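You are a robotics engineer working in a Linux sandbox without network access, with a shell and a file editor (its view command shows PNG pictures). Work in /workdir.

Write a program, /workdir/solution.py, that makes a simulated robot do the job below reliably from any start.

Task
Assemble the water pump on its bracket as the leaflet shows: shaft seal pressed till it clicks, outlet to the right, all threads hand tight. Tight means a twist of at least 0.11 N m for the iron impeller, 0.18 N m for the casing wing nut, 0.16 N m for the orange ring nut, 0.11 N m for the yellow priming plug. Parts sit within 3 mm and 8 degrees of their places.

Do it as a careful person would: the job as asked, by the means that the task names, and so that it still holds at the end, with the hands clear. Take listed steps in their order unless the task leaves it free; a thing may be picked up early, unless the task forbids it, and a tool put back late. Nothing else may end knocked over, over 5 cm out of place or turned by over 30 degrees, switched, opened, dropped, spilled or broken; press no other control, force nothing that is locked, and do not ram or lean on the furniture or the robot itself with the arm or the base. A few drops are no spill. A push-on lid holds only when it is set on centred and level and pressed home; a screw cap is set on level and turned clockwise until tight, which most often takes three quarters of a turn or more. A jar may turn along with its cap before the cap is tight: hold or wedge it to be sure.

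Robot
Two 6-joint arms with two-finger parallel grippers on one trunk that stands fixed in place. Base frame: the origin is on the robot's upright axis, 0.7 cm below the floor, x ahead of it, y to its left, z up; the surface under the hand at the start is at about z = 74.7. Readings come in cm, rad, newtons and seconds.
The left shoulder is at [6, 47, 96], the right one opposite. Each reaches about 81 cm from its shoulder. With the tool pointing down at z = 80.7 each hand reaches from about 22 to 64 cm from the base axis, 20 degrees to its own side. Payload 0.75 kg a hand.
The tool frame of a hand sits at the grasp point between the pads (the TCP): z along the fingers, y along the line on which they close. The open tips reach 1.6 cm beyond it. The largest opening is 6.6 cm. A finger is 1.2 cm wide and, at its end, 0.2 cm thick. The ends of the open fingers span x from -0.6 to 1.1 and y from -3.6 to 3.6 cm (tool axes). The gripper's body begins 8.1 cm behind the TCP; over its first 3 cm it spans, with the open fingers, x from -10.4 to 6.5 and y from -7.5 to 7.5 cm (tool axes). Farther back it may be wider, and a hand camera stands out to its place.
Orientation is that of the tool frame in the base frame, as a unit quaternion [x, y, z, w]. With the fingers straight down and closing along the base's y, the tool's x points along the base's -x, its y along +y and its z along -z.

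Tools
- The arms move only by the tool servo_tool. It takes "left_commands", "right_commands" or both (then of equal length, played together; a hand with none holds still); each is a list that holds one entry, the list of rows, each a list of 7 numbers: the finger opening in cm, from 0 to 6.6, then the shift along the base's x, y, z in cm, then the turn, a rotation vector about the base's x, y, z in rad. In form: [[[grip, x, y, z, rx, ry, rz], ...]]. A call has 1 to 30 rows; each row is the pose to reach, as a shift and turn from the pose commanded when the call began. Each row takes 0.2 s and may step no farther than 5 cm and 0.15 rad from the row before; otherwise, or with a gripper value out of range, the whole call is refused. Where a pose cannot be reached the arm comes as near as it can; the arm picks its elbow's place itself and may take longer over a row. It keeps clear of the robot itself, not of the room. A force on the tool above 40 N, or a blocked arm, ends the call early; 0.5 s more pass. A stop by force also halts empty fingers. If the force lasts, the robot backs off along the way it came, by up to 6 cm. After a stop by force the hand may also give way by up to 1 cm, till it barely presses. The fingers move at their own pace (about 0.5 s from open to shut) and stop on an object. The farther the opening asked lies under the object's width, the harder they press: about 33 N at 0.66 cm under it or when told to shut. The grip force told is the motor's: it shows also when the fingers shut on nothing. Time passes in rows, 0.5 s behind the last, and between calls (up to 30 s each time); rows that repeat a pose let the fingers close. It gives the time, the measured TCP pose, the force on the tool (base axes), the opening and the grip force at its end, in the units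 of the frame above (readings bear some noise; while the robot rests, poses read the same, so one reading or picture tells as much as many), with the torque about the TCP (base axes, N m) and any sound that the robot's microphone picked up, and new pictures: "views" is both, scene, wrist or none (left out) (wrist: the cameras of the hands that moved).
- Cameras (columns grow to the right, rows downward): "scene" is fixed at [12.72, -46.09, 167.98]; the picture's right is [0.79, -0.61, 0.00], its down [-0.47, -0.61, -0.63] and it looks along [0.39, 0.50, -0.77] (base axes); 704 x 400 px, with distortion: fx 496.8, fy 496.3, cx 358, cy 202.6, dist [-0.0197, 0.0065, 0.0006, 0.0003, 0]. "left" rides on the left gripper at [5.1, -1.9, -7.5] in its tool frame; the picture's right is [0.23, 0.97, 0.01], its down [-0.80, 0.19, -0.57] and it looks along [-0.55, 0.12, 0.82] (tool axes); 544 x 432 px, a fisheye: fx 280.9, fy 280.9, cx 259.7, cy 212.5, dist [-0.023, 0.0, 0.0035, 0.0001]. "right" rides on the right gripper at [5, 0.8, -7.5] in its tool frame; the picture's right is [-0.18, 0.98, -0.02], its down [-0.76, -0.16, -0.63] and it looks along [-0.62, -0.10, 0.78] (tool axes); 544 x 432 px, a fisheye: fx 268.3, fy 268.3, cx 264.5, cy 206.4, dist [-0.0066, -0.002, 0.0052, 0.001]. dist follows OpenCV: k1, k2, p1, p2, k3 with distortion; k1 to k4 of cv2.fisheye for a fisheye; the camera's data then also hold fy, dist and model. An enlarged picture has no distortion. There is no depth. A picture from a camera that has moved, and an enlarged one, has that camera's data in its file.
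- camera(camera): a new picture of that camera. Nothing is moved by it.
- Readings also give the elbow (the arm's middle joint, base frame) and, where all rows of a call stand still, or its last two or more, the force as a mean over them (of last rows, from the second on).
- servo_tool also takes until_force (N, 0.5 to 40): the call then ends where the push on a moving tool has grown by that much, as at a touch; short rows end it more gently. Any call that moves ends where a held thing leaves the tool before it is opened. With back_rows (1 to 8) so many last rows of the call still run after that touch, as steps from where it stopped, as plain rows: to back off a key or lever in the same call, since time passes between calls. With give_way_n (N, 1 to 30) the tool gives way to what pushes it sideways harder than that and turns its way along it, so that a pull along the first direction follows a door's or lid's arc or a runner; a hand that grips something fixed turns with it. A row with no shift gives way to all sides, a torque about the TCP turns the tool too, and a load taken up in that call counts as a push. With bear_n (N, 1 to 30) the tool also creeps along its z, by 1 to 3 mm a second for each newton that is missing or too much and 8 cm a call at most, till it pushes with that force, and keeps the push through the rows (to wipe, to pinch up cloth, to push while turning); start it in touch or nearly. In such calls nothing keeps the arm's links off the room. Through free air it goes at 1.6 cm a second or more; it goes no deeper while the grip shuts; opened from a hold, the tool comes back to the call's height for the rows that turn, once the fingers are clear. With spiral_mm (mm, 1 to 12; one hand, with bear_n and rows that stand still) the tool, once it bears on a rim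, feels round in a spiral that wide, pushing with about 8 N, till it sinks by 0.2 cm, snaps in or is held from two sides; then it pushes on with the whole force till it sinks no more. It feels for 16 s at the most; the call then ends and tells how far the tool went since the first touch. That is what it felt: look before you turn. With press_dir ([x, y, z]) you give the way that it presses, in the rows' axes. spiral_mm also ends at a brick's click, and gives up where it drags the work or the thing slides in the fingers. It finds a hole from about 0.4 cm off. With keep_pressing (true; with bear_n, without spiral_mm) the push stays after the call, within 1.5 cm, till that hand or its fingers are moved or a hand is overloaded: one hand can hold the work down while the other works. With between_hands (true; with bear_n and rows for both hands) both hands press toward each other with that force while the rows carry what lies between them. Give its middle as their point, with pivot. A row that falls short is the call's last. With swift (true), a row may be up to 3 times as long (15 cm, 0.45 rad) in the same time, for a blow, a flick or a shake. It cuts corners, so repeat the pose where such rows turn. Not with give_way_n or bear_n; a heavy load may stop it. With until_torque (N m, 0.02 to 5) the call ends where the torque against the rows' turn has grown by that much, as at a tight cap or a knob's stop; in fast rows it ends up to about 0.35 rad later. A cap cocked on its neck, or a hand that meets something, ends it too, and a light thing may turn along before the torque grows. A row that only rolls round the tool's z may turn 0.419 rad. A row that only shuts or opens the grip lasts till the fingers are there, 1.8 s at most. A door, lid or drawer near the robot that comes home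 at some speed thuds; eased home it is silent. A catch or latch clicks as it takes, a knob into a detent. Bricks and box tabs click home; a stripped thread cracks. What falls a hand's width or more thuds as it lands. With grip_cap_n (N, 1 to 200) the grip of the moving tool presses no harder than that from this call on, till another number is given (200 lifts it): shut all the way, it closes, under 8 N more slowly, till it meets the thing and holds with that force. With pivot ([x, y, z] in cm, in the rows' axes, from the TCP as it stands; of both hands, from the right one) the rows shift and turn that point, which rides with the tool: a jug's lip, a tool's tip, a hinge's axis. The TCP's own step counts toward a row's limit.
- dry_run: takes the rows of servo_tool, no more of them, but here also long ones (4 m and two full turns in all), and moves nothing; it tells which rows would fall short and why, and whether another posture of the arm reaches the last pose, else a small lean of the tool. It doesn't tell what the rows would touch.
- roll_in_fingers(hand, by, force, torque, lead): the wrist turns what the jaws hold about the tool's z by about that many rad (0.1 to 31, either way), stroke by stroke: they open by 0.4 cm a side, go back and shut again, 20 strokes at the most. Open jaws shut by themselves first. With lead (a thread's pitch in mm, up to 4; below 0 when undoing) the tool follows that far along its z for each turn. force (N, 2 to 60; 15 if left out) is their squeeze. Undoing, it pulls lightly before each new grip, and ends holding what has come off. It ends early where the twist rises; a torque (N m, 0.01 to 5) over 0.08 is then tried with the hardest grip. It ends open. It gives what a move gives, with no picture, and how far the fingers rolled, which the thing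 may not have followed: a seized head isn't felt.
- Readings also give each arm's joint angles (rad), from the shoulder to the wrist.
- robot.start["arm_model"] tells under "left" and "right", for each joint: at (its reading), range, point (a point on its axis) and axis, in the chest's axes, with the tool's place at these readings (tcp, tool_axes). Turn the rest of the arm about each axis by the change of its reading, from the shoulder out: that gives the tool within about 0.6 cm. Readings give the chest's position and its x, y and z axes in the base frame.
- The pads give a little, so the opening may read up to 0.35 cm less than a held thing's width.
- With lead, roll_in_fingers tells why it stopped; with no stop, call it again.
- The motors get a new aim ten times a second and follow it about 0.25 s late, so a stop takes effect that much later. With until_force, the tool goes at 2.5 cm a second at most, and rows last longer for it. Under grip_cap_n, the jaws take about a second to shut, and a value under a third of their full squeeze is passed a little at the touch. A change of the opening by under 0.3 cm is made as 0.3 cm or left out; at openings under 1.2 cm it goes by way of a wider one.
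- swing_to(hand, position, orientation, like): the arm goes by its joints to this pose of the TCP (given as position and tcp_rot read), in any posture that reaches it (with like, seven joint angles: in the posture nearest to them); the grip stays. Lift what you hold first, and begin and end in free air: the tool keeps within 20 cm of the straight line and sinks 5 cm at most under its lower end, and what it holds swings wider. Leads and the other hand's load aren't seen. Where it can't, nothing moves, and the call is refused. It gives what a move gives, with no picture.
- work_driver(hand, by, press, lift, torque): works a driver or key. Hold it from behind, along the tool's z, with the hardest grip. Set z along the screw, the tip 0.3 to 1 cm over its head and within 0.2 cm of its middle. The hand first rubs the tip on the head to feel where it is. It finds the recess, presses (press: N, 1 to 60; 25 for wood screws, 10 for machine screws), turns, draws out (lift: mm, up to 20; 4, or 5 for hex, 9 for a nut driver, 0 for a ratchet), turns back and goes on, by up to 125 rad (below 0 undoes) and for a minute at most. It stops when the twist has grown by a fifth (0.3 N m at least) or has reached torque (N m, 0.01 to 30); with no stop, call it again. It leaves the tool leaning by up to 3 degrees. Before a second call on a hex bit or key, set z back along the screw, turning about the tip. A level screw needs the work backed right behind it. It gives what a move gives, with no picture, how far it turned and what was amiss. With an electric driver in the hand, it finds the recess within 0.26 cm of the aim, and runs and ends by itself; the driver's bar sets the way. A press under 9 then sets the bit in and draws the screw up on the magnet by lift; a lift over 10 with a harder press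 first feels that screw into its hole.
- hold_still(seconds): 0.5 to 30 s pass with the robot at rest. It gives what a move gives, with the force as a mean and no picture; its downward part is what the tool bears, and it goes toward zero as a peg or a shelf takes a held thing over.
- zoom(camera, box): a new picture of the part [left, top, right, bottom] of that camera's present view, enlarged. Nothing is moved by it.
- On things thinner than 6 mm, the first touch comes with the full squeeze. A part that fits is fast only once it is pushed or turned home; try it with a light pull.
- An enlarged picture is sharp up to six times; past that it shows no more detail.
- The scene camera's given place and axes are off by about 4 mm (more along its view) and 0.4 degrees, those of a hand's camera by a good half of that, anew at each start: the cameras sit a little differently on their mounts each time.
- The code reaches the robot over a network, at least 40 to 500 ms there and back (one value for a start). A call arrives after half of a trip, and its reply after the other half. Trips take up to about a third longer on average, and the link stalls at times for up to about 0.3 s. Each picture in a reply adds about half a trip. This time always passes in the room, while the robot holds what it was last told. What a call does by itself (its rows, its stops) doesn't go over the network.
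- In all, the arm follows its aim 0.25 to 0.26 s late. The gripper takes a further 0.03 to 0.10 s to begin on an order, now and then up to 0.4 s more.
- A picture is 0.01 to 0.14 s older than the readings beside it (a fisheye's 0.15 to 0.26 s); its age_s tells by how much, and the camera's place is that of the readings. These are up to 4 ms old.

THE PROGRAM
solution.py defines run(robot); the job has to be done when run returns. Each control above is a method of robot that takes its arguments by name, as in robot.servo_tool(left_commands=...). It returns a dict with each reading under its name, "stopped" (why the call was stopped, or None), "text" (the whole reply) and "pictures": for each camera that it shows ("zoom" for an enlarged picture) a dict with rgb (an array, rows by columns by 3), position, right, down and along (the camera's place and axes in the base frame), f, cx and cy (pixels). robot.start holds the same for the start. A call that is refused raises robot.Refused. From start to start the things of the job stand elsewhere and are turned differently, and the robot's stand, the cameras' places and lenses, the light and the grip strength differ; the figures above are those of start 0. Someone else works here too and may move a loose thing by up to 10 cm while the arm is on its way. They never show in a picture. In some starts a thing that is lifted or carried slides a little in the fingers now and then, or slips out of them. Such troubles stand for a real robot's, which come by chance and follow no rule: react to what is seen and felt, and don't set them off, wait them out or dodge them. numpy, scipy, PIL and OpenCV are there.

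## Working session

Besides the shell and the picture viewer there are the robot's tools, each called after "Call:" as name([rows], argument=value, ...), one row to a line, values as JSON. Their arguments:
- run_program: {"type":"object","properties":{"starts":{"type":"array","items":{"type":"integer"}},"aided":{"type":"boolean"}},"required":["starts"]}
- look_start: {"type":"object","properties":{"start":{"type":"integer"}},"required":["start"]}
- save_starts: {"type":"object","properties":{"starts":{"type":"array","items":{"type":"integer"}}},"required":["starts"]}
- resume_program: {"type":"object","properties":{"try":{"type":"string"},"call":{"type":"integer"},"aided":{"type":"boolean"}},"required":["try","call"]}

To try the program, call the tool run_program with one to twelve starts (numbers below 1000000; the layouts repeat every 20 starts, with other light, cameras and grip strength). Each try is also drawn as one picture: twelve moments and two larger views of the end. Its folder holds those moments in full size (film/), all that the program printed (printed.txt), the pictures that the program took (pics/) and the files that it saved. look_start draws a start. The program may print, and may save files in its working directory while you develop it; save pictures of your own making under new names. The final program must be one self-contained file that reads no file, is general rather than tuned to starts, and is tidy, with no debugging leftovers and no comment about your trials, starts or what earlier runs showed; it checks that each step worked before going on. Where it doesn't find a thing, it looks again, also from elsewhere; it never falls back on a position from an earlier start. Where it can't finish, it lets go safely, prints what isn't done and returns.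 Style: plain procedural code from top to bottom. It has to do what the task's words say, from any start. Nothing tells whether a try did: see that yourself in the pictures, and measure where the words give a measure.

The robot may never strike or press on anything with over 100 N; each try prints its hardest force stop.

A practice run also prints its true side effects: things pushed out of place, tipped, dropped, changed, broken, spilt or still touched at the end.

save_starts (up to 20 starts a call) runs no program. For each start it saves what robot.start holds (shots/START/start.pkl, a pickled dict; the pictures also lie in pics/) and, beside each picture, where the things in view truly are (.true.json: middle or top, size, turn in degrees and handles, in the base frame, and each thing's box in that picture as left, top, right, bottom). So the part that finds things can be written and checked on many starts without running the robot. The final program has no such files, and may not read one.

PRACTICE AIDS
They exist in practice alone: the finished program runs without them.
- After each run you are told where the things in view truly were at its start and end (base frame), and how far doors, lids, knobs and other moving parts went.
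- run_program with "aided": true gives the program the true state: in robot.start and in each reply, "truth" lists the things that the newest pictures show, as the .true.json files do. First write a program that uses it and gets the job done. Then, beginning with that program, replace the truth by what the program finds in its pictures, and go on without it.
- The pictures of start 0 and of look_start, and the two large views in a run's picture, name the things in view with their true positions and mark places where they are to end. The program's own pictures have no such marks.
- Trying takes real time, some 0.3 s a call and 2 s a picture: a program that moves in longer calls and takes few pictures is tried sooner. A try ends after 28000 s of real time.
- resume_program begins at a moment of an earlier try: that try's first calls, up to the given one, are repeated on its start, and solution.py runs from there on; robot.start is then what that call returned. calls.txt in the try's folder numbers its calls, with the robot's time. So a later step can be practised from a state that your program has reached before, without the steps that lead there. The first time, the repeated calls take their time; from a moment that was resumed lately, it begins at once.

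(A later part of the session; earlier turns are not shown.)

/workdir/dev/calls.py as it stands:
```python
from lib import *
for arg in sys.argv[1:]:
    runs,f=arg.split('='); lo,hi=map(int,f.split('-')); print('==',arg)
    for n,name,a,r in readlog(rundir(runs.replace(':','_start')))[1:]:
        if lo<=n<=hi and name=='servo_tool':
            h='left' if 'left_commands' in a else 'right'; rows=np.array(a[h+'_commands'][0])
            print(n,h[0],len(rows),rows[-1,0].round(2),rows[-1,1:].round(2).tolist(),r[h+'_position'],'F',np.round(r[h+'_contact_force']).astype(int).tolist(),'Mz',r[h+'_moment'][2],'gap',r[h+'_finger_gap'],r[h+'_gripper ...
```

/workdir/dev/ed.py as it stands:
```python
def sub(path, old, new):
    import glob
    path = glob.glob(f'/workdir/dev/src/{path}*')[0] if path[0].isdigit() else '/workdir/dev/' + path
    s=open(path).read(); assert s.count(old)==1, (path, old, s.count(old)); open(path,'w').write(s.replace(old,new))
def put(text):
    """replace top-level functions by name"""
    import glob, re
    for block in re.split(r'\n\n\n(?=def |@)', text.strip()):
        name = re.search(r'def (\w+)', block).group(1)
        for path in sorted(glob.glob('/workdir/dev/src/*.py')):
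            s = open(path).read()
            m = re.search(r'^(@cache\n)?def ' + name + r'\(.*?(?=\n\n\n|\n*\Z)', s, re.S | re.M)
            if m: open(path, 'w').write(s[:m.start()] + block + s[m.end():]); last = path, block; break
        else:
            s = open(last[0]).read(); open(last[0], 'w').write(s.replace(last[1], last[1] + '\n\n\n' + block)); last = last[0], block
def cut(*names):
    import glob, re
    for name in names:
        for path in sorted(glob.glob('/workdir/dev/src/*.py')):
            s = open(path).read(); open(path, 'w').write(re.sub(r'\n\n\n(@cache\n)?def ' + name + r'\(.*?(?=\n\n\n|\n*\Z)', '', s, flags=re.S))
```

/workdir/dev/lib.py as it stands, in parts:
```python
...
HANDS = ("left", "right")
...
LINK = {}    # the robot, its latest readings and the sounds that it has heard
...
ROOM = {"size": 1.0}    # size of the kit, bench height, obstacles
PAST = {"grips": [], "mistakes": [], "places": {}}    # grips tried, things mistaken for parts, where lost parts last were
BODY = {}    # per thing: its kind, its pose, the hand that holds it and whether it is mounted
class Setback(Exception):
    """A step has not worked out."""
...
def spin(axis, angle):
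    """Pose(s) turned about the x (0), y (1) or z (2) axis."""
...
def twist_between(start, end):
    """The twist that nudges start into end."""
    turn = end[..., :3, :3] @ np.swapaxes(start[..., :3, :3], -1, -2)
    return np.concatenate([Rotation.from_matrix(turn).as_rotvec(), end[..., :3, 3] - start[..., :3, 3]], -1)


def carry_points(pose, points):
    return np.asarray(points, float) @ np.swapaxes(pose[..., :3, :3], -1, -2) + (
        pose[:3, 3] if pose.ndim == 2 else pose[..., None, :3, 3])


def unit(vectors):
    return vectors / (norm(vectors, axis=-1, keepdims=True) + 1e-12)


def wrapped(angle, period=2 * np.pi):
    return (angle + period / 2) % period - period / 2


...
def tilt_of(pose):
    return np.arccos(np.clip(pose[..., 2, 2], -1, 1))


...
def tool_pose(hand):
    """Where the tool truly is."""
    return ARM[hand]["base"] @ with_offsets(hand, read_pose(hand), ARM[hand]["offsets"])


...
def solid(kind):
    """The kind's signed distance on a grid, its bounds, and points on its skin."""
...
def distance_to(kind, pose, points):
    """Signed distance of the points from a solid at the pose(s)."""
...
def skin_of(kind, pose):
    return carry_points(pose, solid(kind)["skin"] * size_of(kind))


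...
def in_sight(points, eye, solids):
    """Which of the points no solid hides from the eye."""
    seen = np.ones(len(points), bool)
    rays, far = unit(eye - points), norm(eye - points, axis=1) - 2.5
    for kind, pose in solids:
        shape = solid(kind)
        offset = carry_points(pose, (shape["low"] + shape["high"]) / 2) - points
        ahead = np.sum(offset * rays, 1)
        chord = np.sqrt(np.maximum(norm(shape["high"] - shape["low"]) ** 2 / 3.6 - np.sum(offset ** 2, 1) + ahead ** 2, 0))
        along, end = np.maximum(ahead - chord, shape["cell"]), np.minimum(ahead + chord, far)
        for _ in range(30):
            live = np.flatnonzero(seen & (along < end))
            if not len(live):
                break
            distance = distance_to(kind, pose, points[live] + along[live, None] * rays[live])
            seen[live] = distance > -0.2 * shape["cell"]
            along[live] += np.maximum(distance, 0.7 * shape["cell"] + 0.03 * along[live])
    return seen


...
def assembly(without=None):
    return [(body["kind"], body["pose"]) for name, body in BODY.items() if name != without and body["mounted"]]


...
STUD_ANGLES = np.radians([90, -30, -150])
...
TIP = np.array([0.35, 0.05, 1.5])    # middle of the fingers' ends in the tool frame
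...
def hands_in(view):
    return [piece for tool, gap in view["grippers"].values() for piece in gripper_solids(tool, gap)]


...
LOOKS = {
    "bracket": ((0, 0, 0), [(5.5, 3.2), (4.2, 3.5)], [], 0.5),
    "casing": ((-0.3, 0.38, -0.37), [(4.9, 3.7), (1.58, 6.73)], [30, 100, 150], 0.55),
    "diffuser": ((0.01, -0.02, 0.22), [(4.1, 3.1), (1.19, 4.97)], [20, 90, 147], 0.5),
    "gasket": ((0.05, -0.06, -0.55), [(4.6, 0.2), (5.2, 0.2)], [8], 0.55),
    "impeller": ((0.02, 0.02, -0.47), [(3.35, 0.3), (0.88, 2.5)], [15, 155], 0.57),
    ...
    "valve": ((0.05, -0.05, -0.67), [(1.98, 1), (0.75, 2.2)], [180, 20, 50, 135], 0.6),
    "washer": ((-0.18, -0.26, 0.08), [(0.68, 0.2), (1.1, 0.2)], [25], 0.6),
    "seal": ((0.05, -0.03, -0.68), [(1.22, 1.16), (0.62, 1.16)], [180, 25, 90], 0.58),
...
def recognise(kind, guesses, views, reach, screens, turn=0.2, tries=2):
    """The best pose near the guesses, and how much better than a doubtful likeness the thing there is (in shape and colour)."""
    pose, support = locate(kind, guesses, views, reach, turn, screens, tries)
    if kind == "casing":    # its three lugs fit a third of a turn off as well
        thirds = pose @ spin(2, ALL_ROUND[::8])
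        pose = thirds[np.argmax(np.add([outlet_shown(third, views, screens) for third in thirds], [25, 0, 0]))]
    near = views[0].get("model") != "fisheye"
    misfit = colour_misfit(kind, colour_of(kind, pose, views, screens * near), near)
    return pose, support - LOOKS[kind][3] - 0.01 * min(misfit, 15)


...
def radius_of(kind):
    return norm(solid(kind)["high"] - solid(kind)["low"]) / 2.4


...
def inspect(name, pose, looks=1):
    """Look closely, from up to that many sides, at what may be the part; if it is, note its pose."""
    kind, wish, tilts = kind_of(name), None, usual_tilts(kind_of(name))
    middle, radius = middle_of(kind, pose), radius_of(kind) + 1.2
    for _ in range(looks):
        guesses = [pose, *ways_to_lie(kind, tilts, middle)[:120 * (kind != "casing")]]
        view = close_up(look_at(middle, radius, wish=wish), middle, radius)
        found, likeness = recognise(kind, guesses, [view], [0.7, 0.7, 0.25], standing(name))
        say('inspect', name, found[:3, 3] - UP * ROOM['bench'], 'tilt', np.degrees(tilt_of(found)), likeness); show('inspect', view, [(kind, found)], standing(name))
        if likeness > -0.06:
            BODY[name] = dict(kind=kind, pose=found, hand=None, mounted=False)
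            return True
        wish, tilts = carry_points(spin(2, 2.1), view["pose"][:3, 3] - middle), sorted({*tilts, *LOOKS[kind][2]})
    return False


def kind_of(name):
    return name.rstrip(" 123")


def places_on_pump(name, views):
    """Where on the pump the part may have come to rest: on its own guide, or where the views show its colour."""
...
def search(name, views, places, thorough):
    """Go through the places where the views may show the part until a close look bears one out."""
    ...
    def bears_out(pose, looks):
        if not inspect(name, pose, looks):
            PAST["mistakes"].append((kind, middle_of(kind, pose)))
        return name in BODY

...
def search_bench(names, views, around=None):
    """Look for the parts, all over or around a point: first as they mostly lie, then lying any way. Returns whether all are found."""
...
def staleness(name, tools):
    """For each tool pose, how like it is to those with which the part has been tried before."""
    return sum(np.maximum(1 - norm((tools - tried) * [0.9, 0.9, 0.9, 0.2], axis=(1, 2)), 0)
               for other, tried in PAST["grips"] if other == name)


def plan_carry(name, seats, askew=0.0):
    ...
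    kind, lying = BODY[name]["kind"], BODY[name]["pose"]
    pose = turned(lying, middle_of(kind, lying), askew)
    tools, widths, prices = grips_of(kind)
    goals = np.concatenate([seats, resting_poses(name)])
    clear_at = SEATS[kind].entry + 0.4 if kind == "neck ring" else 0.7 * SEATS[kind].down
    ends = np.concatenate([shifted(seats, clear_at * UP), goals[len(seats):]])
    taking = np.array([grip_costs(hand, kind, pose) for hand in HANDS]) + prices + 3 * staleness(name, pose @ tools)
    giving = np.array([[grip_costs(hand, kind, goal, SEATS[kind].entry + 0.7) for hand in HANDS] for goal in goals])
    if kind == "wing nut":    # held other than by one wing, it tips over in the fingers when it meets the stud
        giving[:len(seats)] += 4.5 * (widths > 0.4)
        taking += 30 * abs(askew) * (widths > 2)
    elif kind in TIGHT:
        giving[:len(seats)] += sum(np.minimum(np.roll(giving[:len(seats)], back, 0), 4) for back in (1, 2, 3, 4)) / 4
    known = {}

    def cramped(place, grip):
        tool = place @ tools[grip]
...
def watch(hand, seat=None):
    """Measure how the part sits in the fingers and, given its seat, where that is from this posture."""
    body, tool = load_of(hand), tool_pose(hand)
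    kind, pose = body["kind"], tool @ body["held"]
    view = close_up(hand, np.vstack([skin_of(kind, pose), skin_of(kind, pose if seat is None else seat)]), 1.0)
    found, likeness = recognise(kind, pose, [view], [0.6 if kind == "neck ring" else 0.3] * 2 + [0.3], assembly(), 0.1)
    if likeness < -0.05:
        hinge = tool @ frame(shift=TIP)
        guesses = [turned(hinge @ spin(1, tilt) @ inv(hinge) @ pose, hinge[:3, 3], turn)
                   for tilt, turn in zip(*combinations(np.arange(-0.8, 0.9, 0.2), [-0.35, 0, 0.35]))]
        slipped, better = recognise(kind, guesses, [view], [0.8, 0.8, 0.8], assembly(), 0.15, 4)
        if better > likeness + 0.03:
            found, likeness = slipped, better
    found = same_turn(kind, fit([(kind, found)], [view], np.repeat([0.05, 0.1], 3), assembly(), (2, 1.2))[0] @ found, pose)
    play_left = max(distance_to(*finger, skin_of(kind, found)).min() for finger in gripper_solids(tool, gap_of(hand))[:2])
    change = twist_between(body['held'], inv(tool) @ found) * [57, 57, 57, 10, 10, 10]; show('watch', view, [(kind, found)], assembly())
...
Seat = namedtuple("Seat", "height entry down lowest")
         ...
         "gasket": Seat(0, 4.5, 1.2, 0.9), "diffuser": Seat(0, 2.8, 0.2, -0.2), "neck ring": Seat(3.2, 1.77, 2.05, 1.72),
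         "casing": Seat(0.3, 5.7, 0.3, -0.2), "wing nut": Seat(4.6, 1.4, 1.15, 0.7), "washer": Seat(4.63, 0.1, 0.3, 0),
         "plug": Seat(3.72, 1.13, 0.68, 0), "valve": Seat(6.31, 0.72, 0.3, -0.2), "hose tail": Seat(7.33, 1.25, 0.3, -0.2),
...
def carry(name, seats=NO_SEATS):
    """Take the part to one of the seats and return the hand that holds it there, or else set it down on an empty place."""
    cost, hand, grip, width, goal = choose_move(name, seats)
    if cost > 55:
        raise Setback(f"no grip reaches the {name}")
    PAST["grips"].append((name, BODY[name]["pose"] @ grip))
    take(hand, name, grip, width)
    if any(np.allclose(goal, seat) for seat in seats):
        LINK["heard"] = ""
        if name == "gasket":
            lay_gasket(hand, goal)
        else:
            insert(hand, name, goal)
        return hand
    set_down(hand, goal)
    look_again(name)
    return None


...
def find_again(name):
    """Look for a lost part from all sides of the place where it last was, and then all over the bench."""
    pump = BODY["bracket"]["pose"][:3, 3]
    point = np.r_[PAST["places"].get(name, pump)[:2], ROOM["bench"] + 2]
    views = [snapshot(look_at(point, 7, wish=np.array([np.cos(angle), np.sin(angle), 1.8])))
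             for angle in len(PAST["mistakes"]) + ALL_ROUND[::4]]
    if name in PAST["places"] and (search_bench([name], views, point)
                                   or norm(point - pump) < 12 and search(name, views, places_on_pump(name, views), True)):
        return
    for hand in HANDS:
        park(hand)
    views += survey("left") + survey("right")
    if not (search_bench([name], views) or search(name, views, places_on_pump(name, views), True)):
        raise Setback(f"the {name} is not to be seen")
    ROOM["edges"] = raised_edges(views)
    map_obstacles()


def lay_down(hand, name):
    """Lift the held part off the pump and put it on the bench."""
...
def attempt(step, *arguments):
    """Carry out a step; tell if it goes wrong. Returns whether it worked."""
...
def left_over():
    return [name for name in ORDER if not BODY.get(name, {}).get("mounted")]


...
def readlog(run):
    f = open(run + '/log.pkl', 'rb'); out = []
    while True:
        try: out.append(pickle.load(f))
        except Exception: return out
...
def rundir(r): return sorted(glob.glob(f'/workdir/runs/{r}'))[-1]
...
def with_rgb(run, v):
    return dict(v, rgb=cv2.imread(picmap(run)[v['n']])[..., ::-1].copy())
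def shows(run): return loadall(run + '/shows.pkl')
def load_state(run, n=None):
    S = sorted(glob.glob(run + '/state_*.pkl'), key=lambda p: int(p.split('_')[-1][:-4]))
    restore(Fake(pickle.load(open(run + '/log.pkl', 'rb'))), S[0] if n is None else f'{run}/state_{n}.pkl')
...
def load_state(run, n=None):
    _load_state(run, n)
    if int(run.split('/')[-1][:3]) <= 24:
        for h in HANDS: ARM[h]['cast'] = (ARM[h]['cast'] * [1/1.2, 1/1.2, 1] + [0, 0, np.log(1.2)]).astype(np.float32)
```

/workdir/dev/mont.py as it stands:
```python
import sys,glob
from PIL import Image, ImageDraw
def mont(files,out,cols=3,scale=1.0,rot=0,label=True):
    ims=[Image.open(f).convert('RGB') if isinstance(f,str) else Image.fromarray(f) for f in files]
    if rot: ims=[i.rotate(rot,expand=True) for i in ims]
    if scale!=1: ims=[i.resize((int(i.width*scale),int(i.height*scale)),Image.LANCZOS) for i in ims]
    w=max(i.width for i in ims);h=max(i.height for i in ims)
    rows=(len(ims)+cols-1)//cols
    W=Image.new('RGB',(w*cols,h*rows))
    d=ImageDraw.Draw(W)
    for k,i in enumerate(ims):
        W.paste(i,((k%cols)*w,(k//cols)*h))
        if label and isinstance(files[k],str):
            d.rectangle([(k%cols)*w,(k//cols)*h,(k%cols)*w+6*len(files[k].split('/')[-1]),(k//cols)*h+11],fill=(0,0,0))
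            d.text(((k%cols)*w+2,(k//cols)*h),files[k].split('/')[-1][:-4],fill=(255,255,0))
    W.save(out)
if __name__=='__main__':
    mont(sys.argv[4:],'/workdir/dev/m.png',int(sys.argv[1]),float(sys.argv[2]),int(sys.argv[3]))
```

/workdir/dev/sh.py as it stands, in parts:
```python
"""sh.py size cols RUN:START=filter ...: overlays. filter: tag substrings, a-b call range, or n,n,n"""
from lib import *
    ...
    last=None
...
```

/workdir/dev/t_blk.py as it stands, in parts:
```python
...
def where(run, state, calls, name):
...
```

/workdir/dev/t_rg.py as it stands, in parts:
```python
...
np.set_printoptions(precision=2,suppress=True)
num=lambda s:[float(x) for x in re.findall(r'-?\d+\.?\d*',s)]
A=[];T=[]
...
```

View /workdir/dev/m.png

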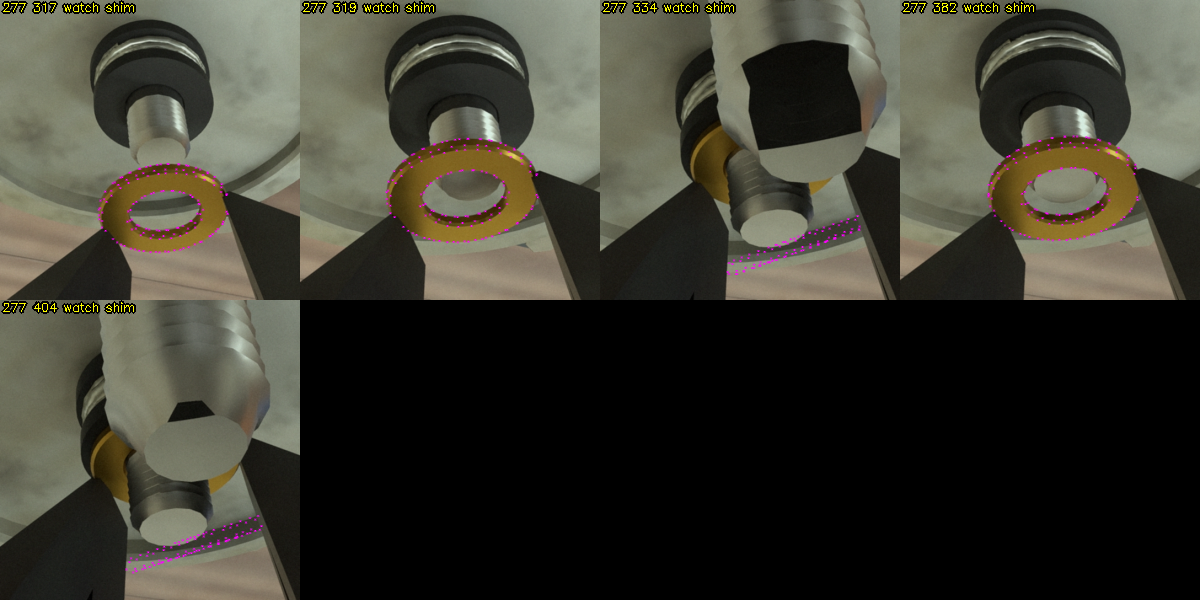

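```bash
cd /workdir/dev; cp -r src src_029; cat > p1.py <<'E'
from ed import *
sub('14', '''    rays, far = unit(eye - points), norm(eye - points, axis=1) - 2.5
    for kind, pose in solids:
        shape = solid(kind)
''', '''    rays = unit(eye - points)
    for kind, pose in solids:
        shape, far = solid(kind), norm(eye - points, axis=1) - (2.5 if kind == "gripper" else 1.0)
''')
sub('35', '''    return pose, support - LOOKS[kind][3] - 0.01 * min(misfit, 15)''',
'''    under_bench = max(ROOM["bench"] - 0.6 - skin_of(kind, pose)[:, 2].min(), 0)
    return pose, support - LOOKS[kind][3] - 0.01 * min(misfit, 15) - 0.4 * under_bench''')
sub('35', '''[(0.68, 0.2), (1.1, 0.2)], [25], 0.6)''', '''[(0.68, 0.2), (1.1, 0.2)], [25, 82], 0.6)''')
sub('38', '''        if not inspect(name, pose, looks):
''', '''        attempt(inspect, name, pose, looks)
        if name not in BODY:
''')
sub('38', '''            return True
        wish, tilts = carry_points(spin(2, 2.1), view["pose"][:3, 3] - middle), sorted({*tilts, *LOOKS[kind][2]})
    return False
''', '''            return
        wish, tilts = carry_points(spin(2, 2.1), view["pose"][:3, 3] - middle), sorted({*tilts, *LOOKS[kind][2]})
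''')
sub('60', '''"washer": Seat(4.63, 0.1, 0.3, 0)''', '''"washer": Seat(4.7, 0.33, 0.43, 0.23)''')
sub('60', '''    if not (search_bench([name], views) or search(name, views, places_on_pump(name, views), True)):
        raise Setback(f"the {name} is not to be seen")
''', '''    if not (search_bench([name], views) or search(name, views, places_on_pump(name, views), True)):
        small = [other for other in left_over() if other in BODY and radius_of(kind_of(other)) < 2]    # it may pass for one of these
        PAST["places"].update({other: BODY.pop(other)["pose"][:3, 3] for other in small})
        search_bench([name, *small], views)
    if name not in BODY:
        raise Setback(f"the {name} is not to be seen")
''')
E
python3 p1.py; grep -n "inspect(" src/*; ./b e10; cat > t_vis2.py <<'E'
from lib import *
run=rundir('029_start277'); load_state(run,295)
prev=None
for tag,v,sol,scr,size in shows(run):
    if tag=='watch' and 295<v['n']<640:
        k,p=sol[0]; tool=v['grippers'][v['camera']][0]
        if prev is not None:
            e=tool@prev; v=with_rgb(run,v)
            f,l=recognise(k,e,[v],[.3,.3,.3],scr,0.1)
            print(v['n'],in_sight(skin_of(k,e),v['pose'][:3,3],[*scr,*hands_in(v)]).mean().round(2),round(l,2),twist_between(e,f)*[57,57,57,10,10,10], distance_to(*scr[0],v['pose'][:3,3]))
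        prev=inv(tool)@p
    elif tag=='inspect': prev=None
E
python3 t_vis2.py
```

```text
src/38_search.py:39:def inspect(name, pose, looks=1):
src/60_job.py:132:    inspect(name, BODY.pop(name)["pose"], 2)
317 0.94 0.15 [-0.04  0.15 -0.    0.1  -0.   -0.17] 3.6382037114315584
319 0.94 0.15 [ 0.    0.05 -0.   -0.13 -0.05  0.13] 2.925143552513485
334 0.4 -0.24 [-0.25  0.39  0.   -0.33 -0.14  0.23] 1.6510238409391864
379 0.99 0.14 [-0.09  0.1  -0.   -0.01 -0.02 -0.03] 3.9119757864580915
382 0.99 0.15 [ 0.09 -0.17 -0.01 -0.06 -0.01  0.08] 2.535231984844347
404 0.57 -0.28 [-1.42 -3.44  0.   -2.25 -0.5   1.44] 1.7245208160241499
533 0.96 0.14 [-0.16  0.31 -0.   -0.04 -0.05 -0.04] 3.666294753523886
536 0.96 0.13 [ 0.05 -0.05 -0.   -0.05 -0.03  0.05] 2.6060630896541164
561 0.43 -0.21 [ 1.13 -1.24 -0.03 -1.09 -1.5  -3.69] 1.7882043048791343
599 0.98 0.15 [ 0.04 -0.   -0.01  0.05  0.02 -0.07] 3.685207787223299
603 0.98 0.14 [-0.04 -0.01 -0.   -0.06 -0.02  0.07] 2.733655076813412
615 0.52 -0.31 [ 1.85 -6.67 -0.06 -0.85 -1.61 -0.61] 1.7359059045229084
619 0.48 -0.35 [-0.38 -2.78 -0.15 -0.71  3.9   4.  ] 2.8223461051591805
```

```bash
cd /workdir/dev; cat > p1.py <<'E'
from ed import *
sub('14', '''    """Which of the points no solid hides from the eye."""''', '''    """Which of the points no solid hides from the eye; right before the eye a near miss counts as a hit."""''')
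sub('14', '''distance > -0.2 * shape["cell"]''', '''distance > np.where(along > far - 2.5, 0.25, -0.2 * shape["cell"])[live]''')
sub('45', '''    if likeness < -0.05:
        hinge''', '''    if likeness < -0.12 and in_sight(skin_of(kind, pose), view["pose"][:3, 3], assembly()).mean() < 0.35:    # behind a stud
        found, likeness = pose, 0.0
    elif likeness < -0.05:
        hinge''')
sub('40', '''    if kind == "wing nut":    # held other''', '''    for number, seat in enumerate(seats):
        giving[number] += staleness(name, seat @ tools)
    if kind == "wing nut":    # held other''')
sub('60', '''        LINK["heard"] = ""
''', '''        PAST["grips"].append((name, goal @ grip))
        LINK["heard"] = ""
''')
E
python3 p1.py; ./b e10; python3 t_vis2.py; ./lg 029:273 'STATE|plan|gasket|gap|SETBACK|SEATED|inspect|!!|way' 430-700 170 | head -70; ./lg 029:262 'STATE|plan|gasket|gap|SETBACK|SEATED|inspect|!!|way' 380-560 170 | head -40
```

```text
317 0.94 0.15 [-0.04  0.15 -0.    0.1  -0.   -0.17] 3.6382037114315584
319 0.94 0.15 [ 0.    0.05 -0.   -0.13 -0.05  0.13] 2.925143552513485
334 0.0 -0.64 [ 0.  0.  0. -3. -3. -3.] 1.6510238409391864
379 0.99 0.14 [-0.09  0.1  -0.   -0.01 -0.02 -0.03] 3.9119757864580915
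382 0.99 0.15 [ 0.09 -0.17 -0.01 -0.06 -0.01  0.08] 2.535231984844347
404 0.0 -0.64 [ 0.  0.  0. -3. -3. -3.] 1.7245208160241499
533 0.96 0.14 [-0.16  0.31 -0.   -0.04 -0.05 -0.04] 3.666294753523886
536 0.96 0.13 [ 0.05 -0.05 -0.   -0.05 -0.03  0.05] 2.6060630896541164
561 0.0 -0.64 [ 0.  0.  0. -3. -3. -3.] 1.7882043048791343
599 0.98 0.15 [ 0.04 -0.   -0.01  0.05  0.02 -0.07] 3.685207787223299
603 0.98 0.14 [-0.04 -0.01 -0.   -0.06 -0.02  0.07] 2.733655076813412
615 0.0 -0.64 [ 0.  0.  0. -3. -3. -3.] 1.7359059045229084
619 0.14 -0.39 [ 0.02 -2.46 -0.12  0.47 -2.19  4.09] 2.8223461051591805
== 029_start273
436 twist right 103 lean 17 err [0 -.2 .6 -.3 .6 -.5] Fz 4.90 Mz .13 gap 1.84 1.82
449 twist right 100 lean 17 err [0 -.2 .9 2.1 -.5 -.1] Fz 5.30 Mz .15 gap 1.82 1.79
456 !! (right hand): the torque grew by the amount asked
457 twist right 103 lean 17 err [-.9 -1. 78.9 .9 3.5 1.7] Fz -9.40 Mz .25 gap 1.86 1.84
461 SEATED impeller [0 -.3 0 -.3 -.3 .4] ([55.4, -10.0, 79.2], 180.0, 0)
461 STATE gasket mount
461 plan gasket .00 ('right', True, ([12., 11.]), (.6)) 1.99 
463 sight gasket [.3 .16 0 .05 -.16 .03] .13
470 sight gasket [.18 -.41 0 -.23 -.01 .23] .09
476 gap .63 .60 33.10
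480 gasket 8.50 [.62 .51 .64] ([55.8, -10.1, 84.8], -49.0, 8)
487 !! (right hand): the held thing left the tool
487 gasket 3.20 [-.84 .03 -6.41] ([56.1, -10.5, 79.0], -34.0, 26)
487 SETBACK the gasket has slipped out 
492 inspect gasket [55.4 -9.6 6.48] tilt 6.08 -.19
495 inspect gasket [55.7 -9.57 6.75] tilt 16.21 -.16
495 STATE gasket find_again
516 inspect gasket [56.08 -9.72 5.55] tilt 25.62 .05
516 STATE gasket mount
516 plan gasket .00 ('right', True, ([14., 11.]), (.6)) 2.32 
518 sight gasket [-3.26 -3.6 -.44 .11 -1.18 -2.31] .00
527 sight gasket [-.16 -1.06 .26 .58 -.32 -.66] .01
540 gap .65 .60 33.10
540 way out [-1.07 .73 0 ]
543 !! (right hand): F 40 N 
543 SETBACK the right arm has not got to its goal: (right hand): F 40 N 
548 inspect gasket [54.41 -9.01 12.29] tilt 34.96 -.39
551 inspect gasket [54.62 -7.94 12.34] tilt 17.87 -.35
551 STATE gasket find_again
691 inspect gasket [52.99 -10.12 3.65] tilt 30.12 .09
691 STATE gasket mount
691 plan gasket .00 ('right', True, ([19., 11.]), (.6)) 2.75 
693 sight gasket [1.29 -3.63 -.17 -.28 -.21 -.1 ] .03
== 029_start262
386 twist right 150 lean 11 err [-.4 .4 .4 .6 .4 0 ] Fz 5.30 Mz .07 gap 1.77 1.77
395 twist right 150 lean 11 err [0 -.2 -.1 1.1 -.3 -.2] Fz 3.50 Mz .06 gap 1.82 1.79
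403 twist right 150 lean 11 err [.1 .2 .4 .4 .3 .6] Fz 3.90 Mz .06 gap 1.85 1.85
411 twist right 150 lean 11 err [.3 -.4 .6 .9 -.3 1.3] Fz 7.80 Mz .11 gap 1.79 1.79
419 twist right 150 lean 11 err [.1 -.2 .5 1.3 -.4 2.2] Fz 8.80 Mz .08 gap 1.79 1.77
427 twist right 103 lean 11 err [.3 -.4 .3 .6 .5 -.2] Fz 6.10 Mz .00 gap 1.85 1.85
434 twist right 103 lean 17 err [-.5 -.1 .3 -.1 .3 1.4] Fz 3.40 Mz .05 gap 1.82 1.82
441 twist right 103 lean 17 err [-.3 0 -.1 .2 .2 2.1] Fz .00 Mz .08 gap 1.79 1.77
449 twist right 103 lean 11 err [-.9 -.3 1.2 0 .5 1.2] Fz 2.80 Mz .23 gap 1.77 1.77
457 twist right 103 lean 11 err [-.7 -.1 .9 1.2 .5 2. ] Fz 3.00 Mz .13 gap 1.85 1.85
467 twist right 103 lean 11 err [-.7 .1 1.2 -1.6 .1 .4] Fz 1.60 Mz .18 gap 1.82 1.85
476 twist right 103 lean 11 err [-.9 -.1 1.1 -.2 .3 1.7] Fz 2.80 Mz .26 gap 1.82 1.85
487 twist right 103 lean 17 err [-.9 -.2 1.4 -.9 .3 1.5] Fz 2.10 Mz .28 gap 1.79 1.85
491 SEATED impeller [.1 -.4 0 -.6 0 .6] ([51.2, -8.4, 79.5], -77.0, 0)
491 STATE gasket mount
491 plan gasket .00 ('right', True, ([5., 6.]), (.6)) 1.51 
493 sight gasket [1. .38 0 -.42 -.35 -1.07] .10
498 sight gasket [-.1 -.31 0 .12 .02 .63] .07
506 gap .62 .59 32.80
512 gasket 8.50 [.12 -.77 .29] ([50.9, -8.3, 84.3], -64.0, 24)
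520 gasket 3.20 [-1.4 -.33 -.03] ([51.2, -8.2, 79.1], -64.0, 23)
524 gasket 2.20 [2.15 .55 .68] ([51.0, -8.1, 78.2], -66.0, 15)
528 gasket 1.40 [-.3 .46 .73] ([51.1, -8.3, 77.8], -67.0, 12)
530 !! (right hand): the held thing left the tool
530 gasket .90 [2.36 2.73 -.99] ([51.2, -8.4, 76.9], -71.0, 0)
530 SETBACK the gasket has slipped out 
535 inspect gasket [51.21 -8.07 3.34] tilt .29 .14
535 STATE gasket mount
538 SEATED gasket [.2 -.2 0 -.3 .1 .2] ([51.2, -8.4, 76.9], -71.0, 0)
538 STATE diffuser mount
538 plan diffuser .00 ('right', True, ([17., 17.]), (3.0)) .55 
558 gap 2.94 3.00 32.80
```

```bash
cd /workdir/dev; cat > t_gk.py <<'E'
from lib import *
import re
for run in sorted(glob.glob('/workdir/runs/02[6789]_start*')):
    try: load_state(run)
    except Exception as e: continue
    L=[re.match(r'\[(\d+) c\d+\] (.*)',l) for l in open(run+'/out.txt')]; L=[(int(m[1]),m[2]) for m in L if m]
    out=[]; R=None
    for n,t in L:
        if t.startswith('gasket'):
            m=re.search(r', (-?\d+)\)$',t); h=t.split()[1]
            if h.startswith('8.5'):
                R=R or {x[0]:x[3] for x in readlog(run)[1:]}
                LINK['readings']=R[n] if 'left_position' in R[n] else R[n-1]
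                B=BODY['bracket']['pose']; hand=min(HANDS,key=lambda h:norm(tool_pose(h)[:2,3]-B[:2,3]))
                p=carry_points(inv(B)@tool_pose(hand),TIP); a=np.degrees(wrapped(np.arctan2(p[1],p[0])-STUD_ANGLES[0],2*np.pi/3))
                out.append(f'| dir {a:.0f} lean {np.degrees(np.pi-tilt_of(tool_pose(hand))):.0f}:')
            out.append(m[1] if m else '?')
        if 'gasket' in t and t.startswith('SETBACK'): out.append('!'+t[-14:])
        if t.startswith('nudge'): out.append('N')
    print(run[-12:],*out)
E
python3 t_gk.py; python3 calls.py 029:273=476-488 | cut -c1-220
```

```text
026_start200 | dir -25 lean 28: 23 21 16 14 8 N
026_start201 | dir -11 lean 39: 13 14 14 10 7
026_start202 | dir 45 lean 0: 25 22 17 10 7 N
026_start204 | dir 30 lean 5: 14 15 14 11 7
026_start205 | dir 43 lean 5: 16 16 16 15 12
026_start207 | dir -55 lean 11: 25 21 17 11 5 N
026_start209 | dir -57 lean 11: 15 15 15 12 9
026_start210 | dir -50 lean 12: 25 24 20 10 6 N
026_start213 | dir -47 lean 10: 12 13 12 9 8
026_start217 | dir -54 lean 17: 24 19 16 12 8
027_start223
027_start226
027_start231
027_start232
027_start234
027_start235
027_start236
027_start238
027_start239
028_start243 | dir 47 lean 1: 12 12 12 10 8
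028_start246 | dir 46 lean 0: 25 21 15 16 8
028_start248 | dir -25 lean 29: 25 20 14 6 3 N
028_start251 | dir -26 lean 34: 22 19 18 13 12 N
028_start252 | dir -58 lean 11: 25 23 17 11 6 N
028_start254 | dir 28 lean 5: 16 16 15 11 6
028_start255 | dir -8 lean 40: 12 12 12 8 4
028_start256 | dir 30 lean 0: 25 21 17 13 7
028_start258 | dir 31 lean 6: 24 20 16 11 7 N
028_start259 | dir -44 lean 0: 25 21 16 18 8 N
029_start260 | dir -26 lean 29: 23 22 16 5 8
029_start261 | dir -10 lean 39: 18 18 13 9 7
029_start262 | dir 27 lean 6: 24 23 15 12 0 !s slipped out 
029_start264 | dir 31 lean 6: 14 14 14 9 4
029_start265 | dir 45 lean 5: 19 19 17 10 7
029_start267 | dir -56 lean 11: 24 22 14 15 6
029_start268 | dir -24 lean 29: 25 20 14 7 4 N
029_start269 !s not come up  !ed the gasket  | dir -58 lean 11: 13 13 13 11 5 N
029_start273 | dir -48 lean 11: 8 26 !s slipped out  !ot to be seen  !ot to be seen  !ot to be seen  !SKIPPED gasket
029_start277 N
== 029:273=476-488
476 r 2 0.0 [0.0, 0.0, 0.0, 0.0, 0.0, 0.0] [60.49, -25.66, 76.65] F [3, 1, 8] Mz 0.0 gap 0.63 33.1
477 r 7 0.0 [0.8, -0.15, 4.99, 0.01, -0.04, -0.01] [60.38, -25.68, 79.09] F [3, 1, -7] Mz -0.03 gap 0.63 33.6
478 r 16 0.0 [-9.89, 17.45, 6.28, -0.04, 0.05, 0.68] [51.42, -8.0, 87.7] F [2, 0, 4] Mz 0.02 gap 0.63 33.0
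479 r 1 0.0 [-0.0, -0.08, -0.5, -0.0, 0.0, 0.01] [51.31, -7.98, 87.0] F [-1, 0, 2] Mz 0.01 gap 0.63 32.9
480 r 1 0.0 [0.11, -0.1, -0.5, -0.0, -0.0, -0.0] [51.33, -8.1, 86.43] F [4, 4, 3] Mz 0.02 gap 0.63 32.9
481 r 1 0.0 [0.25, -0.07, -0.7, 0.0, -0.0, -0.0] [51.53, -8.2, 86.05] F [0, -1, 3] Mz 0.05 gap 0.63 33.1
482 r 1 0.0 [-0.01, 0.09, -0.7, 0.0, 0.0, 0.0] [51.61, -8.12, 85.39] F [2, 2, 3] Mz 0.02 gap 0.63 33.6
483 r 1 0.0 [-0.09, 0.01, -0.7, -0.0, 0.01, 0.0] [51.52, -8.12, 84.71] F [1, 2, 4] Mz 0.01 gap 0.63 33.1
484 r 1 0.0 [0.0, 0.01, -0.7, -0.0, 0.0, 0.0] [51.51, -8.1, 84.01] F [1, 1, 4] Mz 0.03 gap 0.63 33.1
485 r 1 0.0 [0.01, -0.0, -0.7, -0.0, 0.0, 0.0] [51.4, -8.13, 83.21] F [0, 0, 4] Mz 0.01 gap 0.63 32.7
486 r 1 0.0 [0.12, 0.03, -0.7, 0.0, -0.0, -0.0] [51.53, -8.11, 82.31] F [1, 3, 3] Mz 0.03 gap 0.61 33.0
487 r 1 0.0 [-0.01, 0.01, -0.7, 0.0, -0.0, 0.0] [51.59, -8.1, 81.83] F [-6, -5, 0] Mz -0.04 gap 0.0 23.8
488 r 2 0.5 [0.0, 0.0, 0.0, 0.0, 0.0, 0.0] [51.57, -8.09, 81.76] F [10, 9, 1] Mz 0.01 gap 0.61 0.0
```

```bash
cd /workdir/dev; cat > t_gk.py <<'E'
from lib import *
import re
num=lambda s:[float(x) for x in re.findall(r'-?\d+\.?\d*',s)]
for run in sorted(glob.glob('/workdir/runs/02[689]_start*')):
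    try: load_state(run)
    except Exception as e: continue
    L=[re.match(r'\[(\d+) c\d+\] (.*)',l) for l in open(run+'/out.txt')]; L=[(int(m[1]),m[2]) for m in L if m]
    out=[]; R=None; ax=[]
    for n,t in L:
        if t.startswith('SEATED') and ('seal' in t or 'impeller' in t): ax.append(num(t[t.find('(['):])[:2])
        if t.startswith('gasket') and '([' in t:
            v=num(t[t.find('(['):]); h=t.split()[1]
            if h.startswith('8.5'):
                R=R or {x[0]:x[3] for x in readlog(run)[1:]}
                LINK['readings']=R[n] if 'left_position' in R[n] else R[n-1]
                B=BODY['bracket']['pose']; hand=min(HANDS,key=lambda h:norm(tool_pose(h)[:2,3]-B[:2,3]))
                u=unit(B[:2,3]-carry_points(tool_pose(hand),TIP)[:2])
            d=np.array(v[:2])-np.mean(ax,0)
            out.append(f'| {d@u:5.2f} {d@[-u[1],u[0]]:5.2f} t{v[-1]:2.0f}')
        if t.startswith('nudge'): out.append('N')
    print(run[-12:],*out)
E
python3 t_gk.py; ./lg 029:269 'STATE|plan|gasket|gap|SETBACK|SEATED|inspect|!!|way|at grip' 380-600 170 | grep -v twist | head -30
```

```text
026_start200 | -0.20 -0.50 t23 |  0.01 -0.28 t21 |  0.22 -0.35 t16 |  0.01 -0.28 t14 | -0.06 -0.21 t 8 N
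026_start201 |  0.21  0.08 t13 |  0.21  0.08 t14 |  0.49  0.09 t14 |  0.21 -0.06 t10 |  0.15 -0.14 t 7
026_start202 | -0.12 -0.26 t25 |  0.29 -0.21 t22 |  0.39 -0.17 t17 |  0.04 -0.09 t10 |  0.26 -0.12 t 7 N
026_start204 | -0.14  0.03 t14 |  0.03  0.14 t15 |  0.17  0.10 t14 |  0.03  0.14 t11 | -0.05  0.09 t 7
026_start205 | -0.01 -0.14 t16 |  0.06 -0.08 t16 |  0.28 -0.02 t16 |  0.06 -0.08 t15 |  0.00  0.00 t12
026_start207 | -0.52  0.26 t25 | -0.11  0.09 t21 |  0.19  0.11 t17 |  0.09  0.11 t11 | -0.01  0.10 t 5 N
026_start209 |  0.01 -0.10 t15 |  0.21 -0.08 t15 |  0.20  0.02 t15 |  0.01 -0.10 t12 |  0.01 -0.10 t 9
026_start210 |  0.26 -0.11 t25 |  0.48 -0.13 t24 |  0.65  0.25 t20 |  0.32  0.02 t10 |  0.32  0.02 t 6 N
026_start213 |  0.19  0.07 t12 |  0.37  0.15 t13 |  0.43  0.28 t12 |  0.28  0.11 t 9 | -0.04  0.09 t 8
026_start217 | -0.30 -0.20 t24 | -0.20 -0.00 t19 |  0.20 -0.20 t16 |  0.00 -0.10 t12 |  0.00 -0.10 t 8
028_start243 |  0.14  0.00 t12 |  0.28 -0.14 t12 |  0.42  0.00 t12 |  0.14  0.00 t10 |  0.00 -0.14 t 8
028_start246 | -0.19 -0.38 t25 | -0.00 -0.32 t21 |  0.19 -0.25 t15 |  0.06 -0.19 t16 |  0.06 -0.19 t 8
028_start248 | -0.54 -0.16 t25 | -0.37 -0.25 t20 | -0.01 -0.22 t14 | -0.36 -0.03 t 6 | -0.23 -0.21 t 3 N
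028_start251 | -0.64 -0.04 t22 | -0.29 -0.41 t19 |  0.11 -0.20 t18 | -0.03 -0.22 t13 | -0.01 -0.36 t12 N
028_start252 |  0.05  0.60 t25 |  0.24  0.48 t23 |  0.54  0.46 t17 |  0.02  0.20 t11 |  0.12  0.19 t 6 N
028_start254 | -0.07  0.07 t16 |  0.14  0.14 t16 |  0.14  0.14 t15 |  0.00  0.00 t11 |  0.00  0.00 t 6
028_start255 |  0.00  0.00 t12 |  0.07  0.07 t12 |  0.29  0.14 t12 |  0.07  0.21 t 8 |  0.00  0.14 t 4
028_start256 | -0.17 -0.10 t25 |  0.17  0.10 t21 |  0.36 -0.03 t17 |  0.09  0.05 t13 |  0.09  0.05 t 7
028_start258 | -0.14  0.15 t24 |  0.08  0.21 t20 |  0.29  0.27 t16 |  0.15  0.28 t11 |  0.15  0.28 t 7 N
028_start259 | -0.36 -0.35 t25 | -0.13 -0.18 t21 |  0.08 -0.11 t16 |  0.07 -0.21 t18 | -0.05 -0.30 t 8 N
029_start260 | -0.20 -0.22 t23 | -0.06 -0.36 t22 |  0.14  0.01 t16 | -0.50  0.19 t 5 | -0.07  0.07 t 8
029_start261 |  0.14 -0.14 t18 |  0.21  0.07 t18 |  0.42  0.00 t13 |  0.35 -0.07 t 9 |  0.07 -0.07 t 7
029_start262 | -0.11  0.30 t24 |  0.16  0.13 t23 |  0.11  0.34 t15 |  0.02  0.14 t12 |  0.00  0.00 t 0
029_start264 | -0.22 -0.01 t14 |  0.09  0.05 t14 |  0.22  0.01 t14 |  0.06 -0.31 t 9 | -0.09 -0.05 t 4
029_start265 | -0.31 -0.25 t19 | -0.09 -0.20 t19 |  0.14 -0.02 t17 |  0.00  0.00 t10 |  0.00  0.00 t 7
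029_start267 | -0.33  0.37 t24 | -0.12  0.19 t22 |  0.27  0.32 t14 | -0.02  0.30 t15 | -0.01  0.10 t 6
029_start268 | -0.55 -0.14 t25 | -0.36 -0.02 t20 | -0.14 -0.04 t14 | -0.32 -0.16 t 7 | -0.36 -0.02 t 4 N
029_start269 | -0.09 -0.11 t13 |  0.13 -0.29 t13 |  0.22 -0.18 t13 |  0.03 -0.30 t11 |  0.03 -0.30 t 5 N
029_start273 |  0.41  0.06 t 8 |  0.84 -0.19 t26
029_start277 N
== 029_start269
493 !! (right hand): the torque grew by the amount asked
498 SEATED impeller [.4 .1 0 -.3 0 .2] ([50.7, -4.2, 80.2], -9.0, 0)
498 STATE gasket mount
498 plan gasket .00 ('right', True, ([11., 11.]), (.6)) 2.32 
500 sight gasket [.71 -.8 -.01 -.21 -.46 -.46] .13
505 sight gasket [.09 .05 0 .19 -.01 -.67] .11
512 at grip [1.35 .64 .43] 4.40
513 gap .56 .58 33.00
514 !! (right hand): the held thing left the tool
514 SETBACK the gasket does not come up 
519 inspect gasket [56.3 -24.03 1.83] tilt .64 .12
519 STATE gasket mount
519 plan gasket .00 ('right', True, ([12., 11.]), (.6)) 2.40 
521 sight gasket [2.16 .68 0 1.05 -.54 .08] .08
530 sight gasket [-1.27 -.22 .01 .3 .46 -.04] .08
540 at grip [-.56 -.89 .47] 4.50
541 gap 1.05 .58 32.60
541 SETBACK the fingers have missed the gasket 
546 inspect gasket [56.35 -24.02 1.81] tilt .63 .12
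546 STATE gasket mount
546 plan gasket .00 ('right', True, ([11., 11.]), (.6)) 2.42 
548 sight gasket [-.02 .01 0 -.38 -.13 .51] .13
554 sight gasket [.16 -.07 0 .09 .09 -.32] .12
566 at grip [.19 -.57 1.08] 4.60
567 gap .63 .58 33.00
572 gasket 8.50 [.72 .82 .96] ([50.8, -4.3, 85.4], -117.0, 13)
580 gasket 3.20 [-.04 .21 -.35] ([51.0, -4.1, 80.2], -117.0, 13)
586 gasket 2.20 [.87 .54 1.57] ([50.9, -4.0, 79.0], -117.0, 13)
589 gasket 1.40 [.1 .11 .16] ([51.0, -4.2, 78.5], -117.0, 11)
```

```bash
cd /workdir/dev; python3 calls.py 029:273=538-546 | cut -c1-220; grep -E "^\[54[0-9]" ../runs/029_start273/out.txt | cut -c1-200; ./lg 029:273 'STATE|plan|gasket|gap|SETBACK|SEATED|inspect|!!|way' 691-1400 170 | head -50; python3 sh.py 300 4 029:273=492-760
```

```text
== 029:273=538-546
538 r 1 1.6 [-0.06, -0.08, -0.24, -0.0, 0.0, -0.0] [53.06, -13.94, 80.19] F [2, 2, 4] Mz -0.05 gap 1.61 0.1
539 r 1 1.6 [-0.06, -0.04, -0.23, 0.0, 0.0, -0.0] [53.01, -13.97, 80.06] F [3, 2, 4] Mz -0.13 gap 1.61 0.1
540 r 2 0.0 [0.0, 0.0, 0.0, 0.0, 0.0, 0.0] [53.1, -13.97, 80.03] F [4, 3, 3] Mz -0.13 gap 0.65 33.1
541 r 6 0.0 [-0.62, 1.16, 2.68, 0.03, -0.03, 0.0] [52.51, -13.45, 81.01] F [15, 13, -6] Mz 0.07 gap 0.65 32.8
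542 r 5 0.0 [0.2, -0.17, 2.75, 0.0, -0.01, -0.01] [52.2, -13.2, 82.96] F [10, 8, -12] Mz 0.03 gap 0.65 32.6
543 r 23 0.0 [-1.7, 4.87, 2.26, 0.6, 0.19, -1.34] [51.43, -12.6, 87.42] F [1, 2, 4] Mz -0.09 gap 0.0 24.9
544 r 2 0.5 [0.0, 0.0, 0.0, 0.0, 0.0, 0.0] [51.35, -12.6, 87.24] F [3, 4, 3] Mz -0.08 gap 0.61 0.1
545 r 8 0.5 [0.04, 0.24, 6.44, 0.03, -0.03, -0.0] [51.45, -12.62, 91.6] F [3, 3, -6] Mz 0.11 gap 0.61 0.0
546 r 19 6.6 [-0.49, -1.03, 6.79, 0.88, -0.09, -1.99] [50.97, -13.27, 98.88] F [16, 14, 3] Mz -0.01 gap 6.59 0.0
[540 c265] gap 0.65 0.60 33.10
[540 c265] way out [-1.07  0.73 -0.  ]
[543 c265] !! stopped in row 5 (right hand): the force on the tool passed its limit at 40 N (the readings are from after the stop); the commande
[543 c265] SETBACK the right arm has not got to its goal: stopped in row 5 (right hand): the force on the tool passed its limit at 40 N (the readings are from after the stop); the commanded pose is no
[548 c265] inspect gasket [54.41 -9.01 12.29] tilt 34.96 -0.39
== 029_start273
691 inspect gasket [52.99 -10.12 3.65] tilt 30.12 .09
691 STATE gasket mount
691 plan gasket .00 ('right', True, ([19., 11.]), (.6)) 2.75 
693 sight gasket [1.29 -3.63 -.17 -.28 -.21 -.1 ] .03
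703 sight gasket [-.59 .11 -.33 .16 .12 -.05] .01
719 gap .61 .60 32.80
721 !! (right hand): F 40 N 
721 SETBACK the right arm has not got to its goal: (right hand): F 40 N 
726 inspect gasket [51.68 -11.25 8.29] tilt 3.70 -.30
729 inspect gasket [51.49 -11.11 8.52] tilt 10.72 -.31
729 STATE gasket find_again
866 SETBACK the gasket is not to be seen 
866 STATE gasket find_again
1003 SETBACK the gasket is not to be seen 
1003 STATE gasket find_again
1140 SETBACK the gasket is not to be seen 
1140 SETBACK SKIPPED gasket
1140 STATE diffuser mount
1140 plan diffuser .00 ('left', False, ([6., 6.]), (3.1)) 4.04 
1156 gap 2.96 3.05 32.70
1171 inspect diffuser [33.79 -.16 .18] tilt .32 .19
1171 STATE diffuser mount
1171 plan diffuser .00 ('right', True, ([23., 23.]), (3.1)) .73 
1196 gap 2.96 3.05 33.00
1200 watch [.1 -.6 0 1.4 -.1 4.9] .11 sway [-.3 .2 .3] off [-.2 -.7 -.2 1.8 .4 38.8]
1204 watch [.1 0 0 0 0 0 ] .10 sway [-.3 .4 .3] off [-.5 .5 0 -1.6 -2.6 29.2]
1223 watch [.3 4.6 -.1 3.1 -.3 -1.6] .07 sway [-.1 .4 .3] off [-3.2 2.7 .5 -1.5 .7 19.1]
1228 watch [.1 0 -.1 0 -.1 0 ] .13 sway [-.3 .2 .3] off [.9 -1.5 .2 2.1 .7 22.4]
1250 watch [.1 2.3 0 1.5 -.1 -.9] .15 sway [-.2 .2 .2] off [.3 -1. -.4 .7 .3 18.5]
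1254 watch [0 0 0 0 0 0] .14 sway [-.3 .1 .2] off [.8 -.9 0 1.4 .2 22.4]
1269 watch [.1 2.2 0 1.4 -.1 -.9] .13 sway [-.2 .3 .3] off [-.1 -.4 0 1.7 .9 18.7]
1276 watch [.1 0 0 0 -.1 0 ] .12 sway [-.5 .2 .3] off [.8 -1.1 -.1 1.6 .4 22.1]
1305 watch [-.1 1.5 .1 .9 .1 -.6] .12 sway [0 .1 .6] off [1.1 -.9 -.8 2.2 -.6 18.8]
1310 watch [0 0 0 0 0 0] .10 sway [0 .1 .2] off [.7 -1.1 0 1.7 -.9 22.5]
1324 watch [0 2.6 .1 1.6 0 -1.2] .09 sway [-.3 .3 .2] off [-1. 1.1 -.1 .5 .9 18.7]
1329 watch [0 0 0 0 0 .1] .12 sway [-.2 .3 .4] off [.6 -1.1 -.1 1. -.6 21.9]
1342 watch [0 .5 0 .3 0 -.3] .10 sway [-.3 .5 .1] off [-.5 .2 .3 .9 .1 19.4]
1346 watch [-.1 0 .1 0 .1 .1] .12 sway [-.1 .4 .2] off [.8 -1.1 -.1 1.7 -.6 22.9]
1368 watch [.2 3.2 -.1 1.8 -.2 -1.6] .11 sway [-.1 .3 .3] off [-2.2 2.3 0 -2.4 .9 17.5]
1374 watch [-.2 0 .1 0 .1 .2] .12 sway [-.2 .3 .4] off [.8 -1.1 -.1 1.6 -.7 19.6]
1388 watch [0 1.4 0 .8 0 -.9] .14 sway [.1 .4 .4] off [-.8 .9 .2 0 1. 18.6]
1393 watch [0 .1 0 .1 0 .1] .12 sway [-.1 .2 .6] off [.8 -1.7 -.6 2.1 -.6 21.3]
12
```

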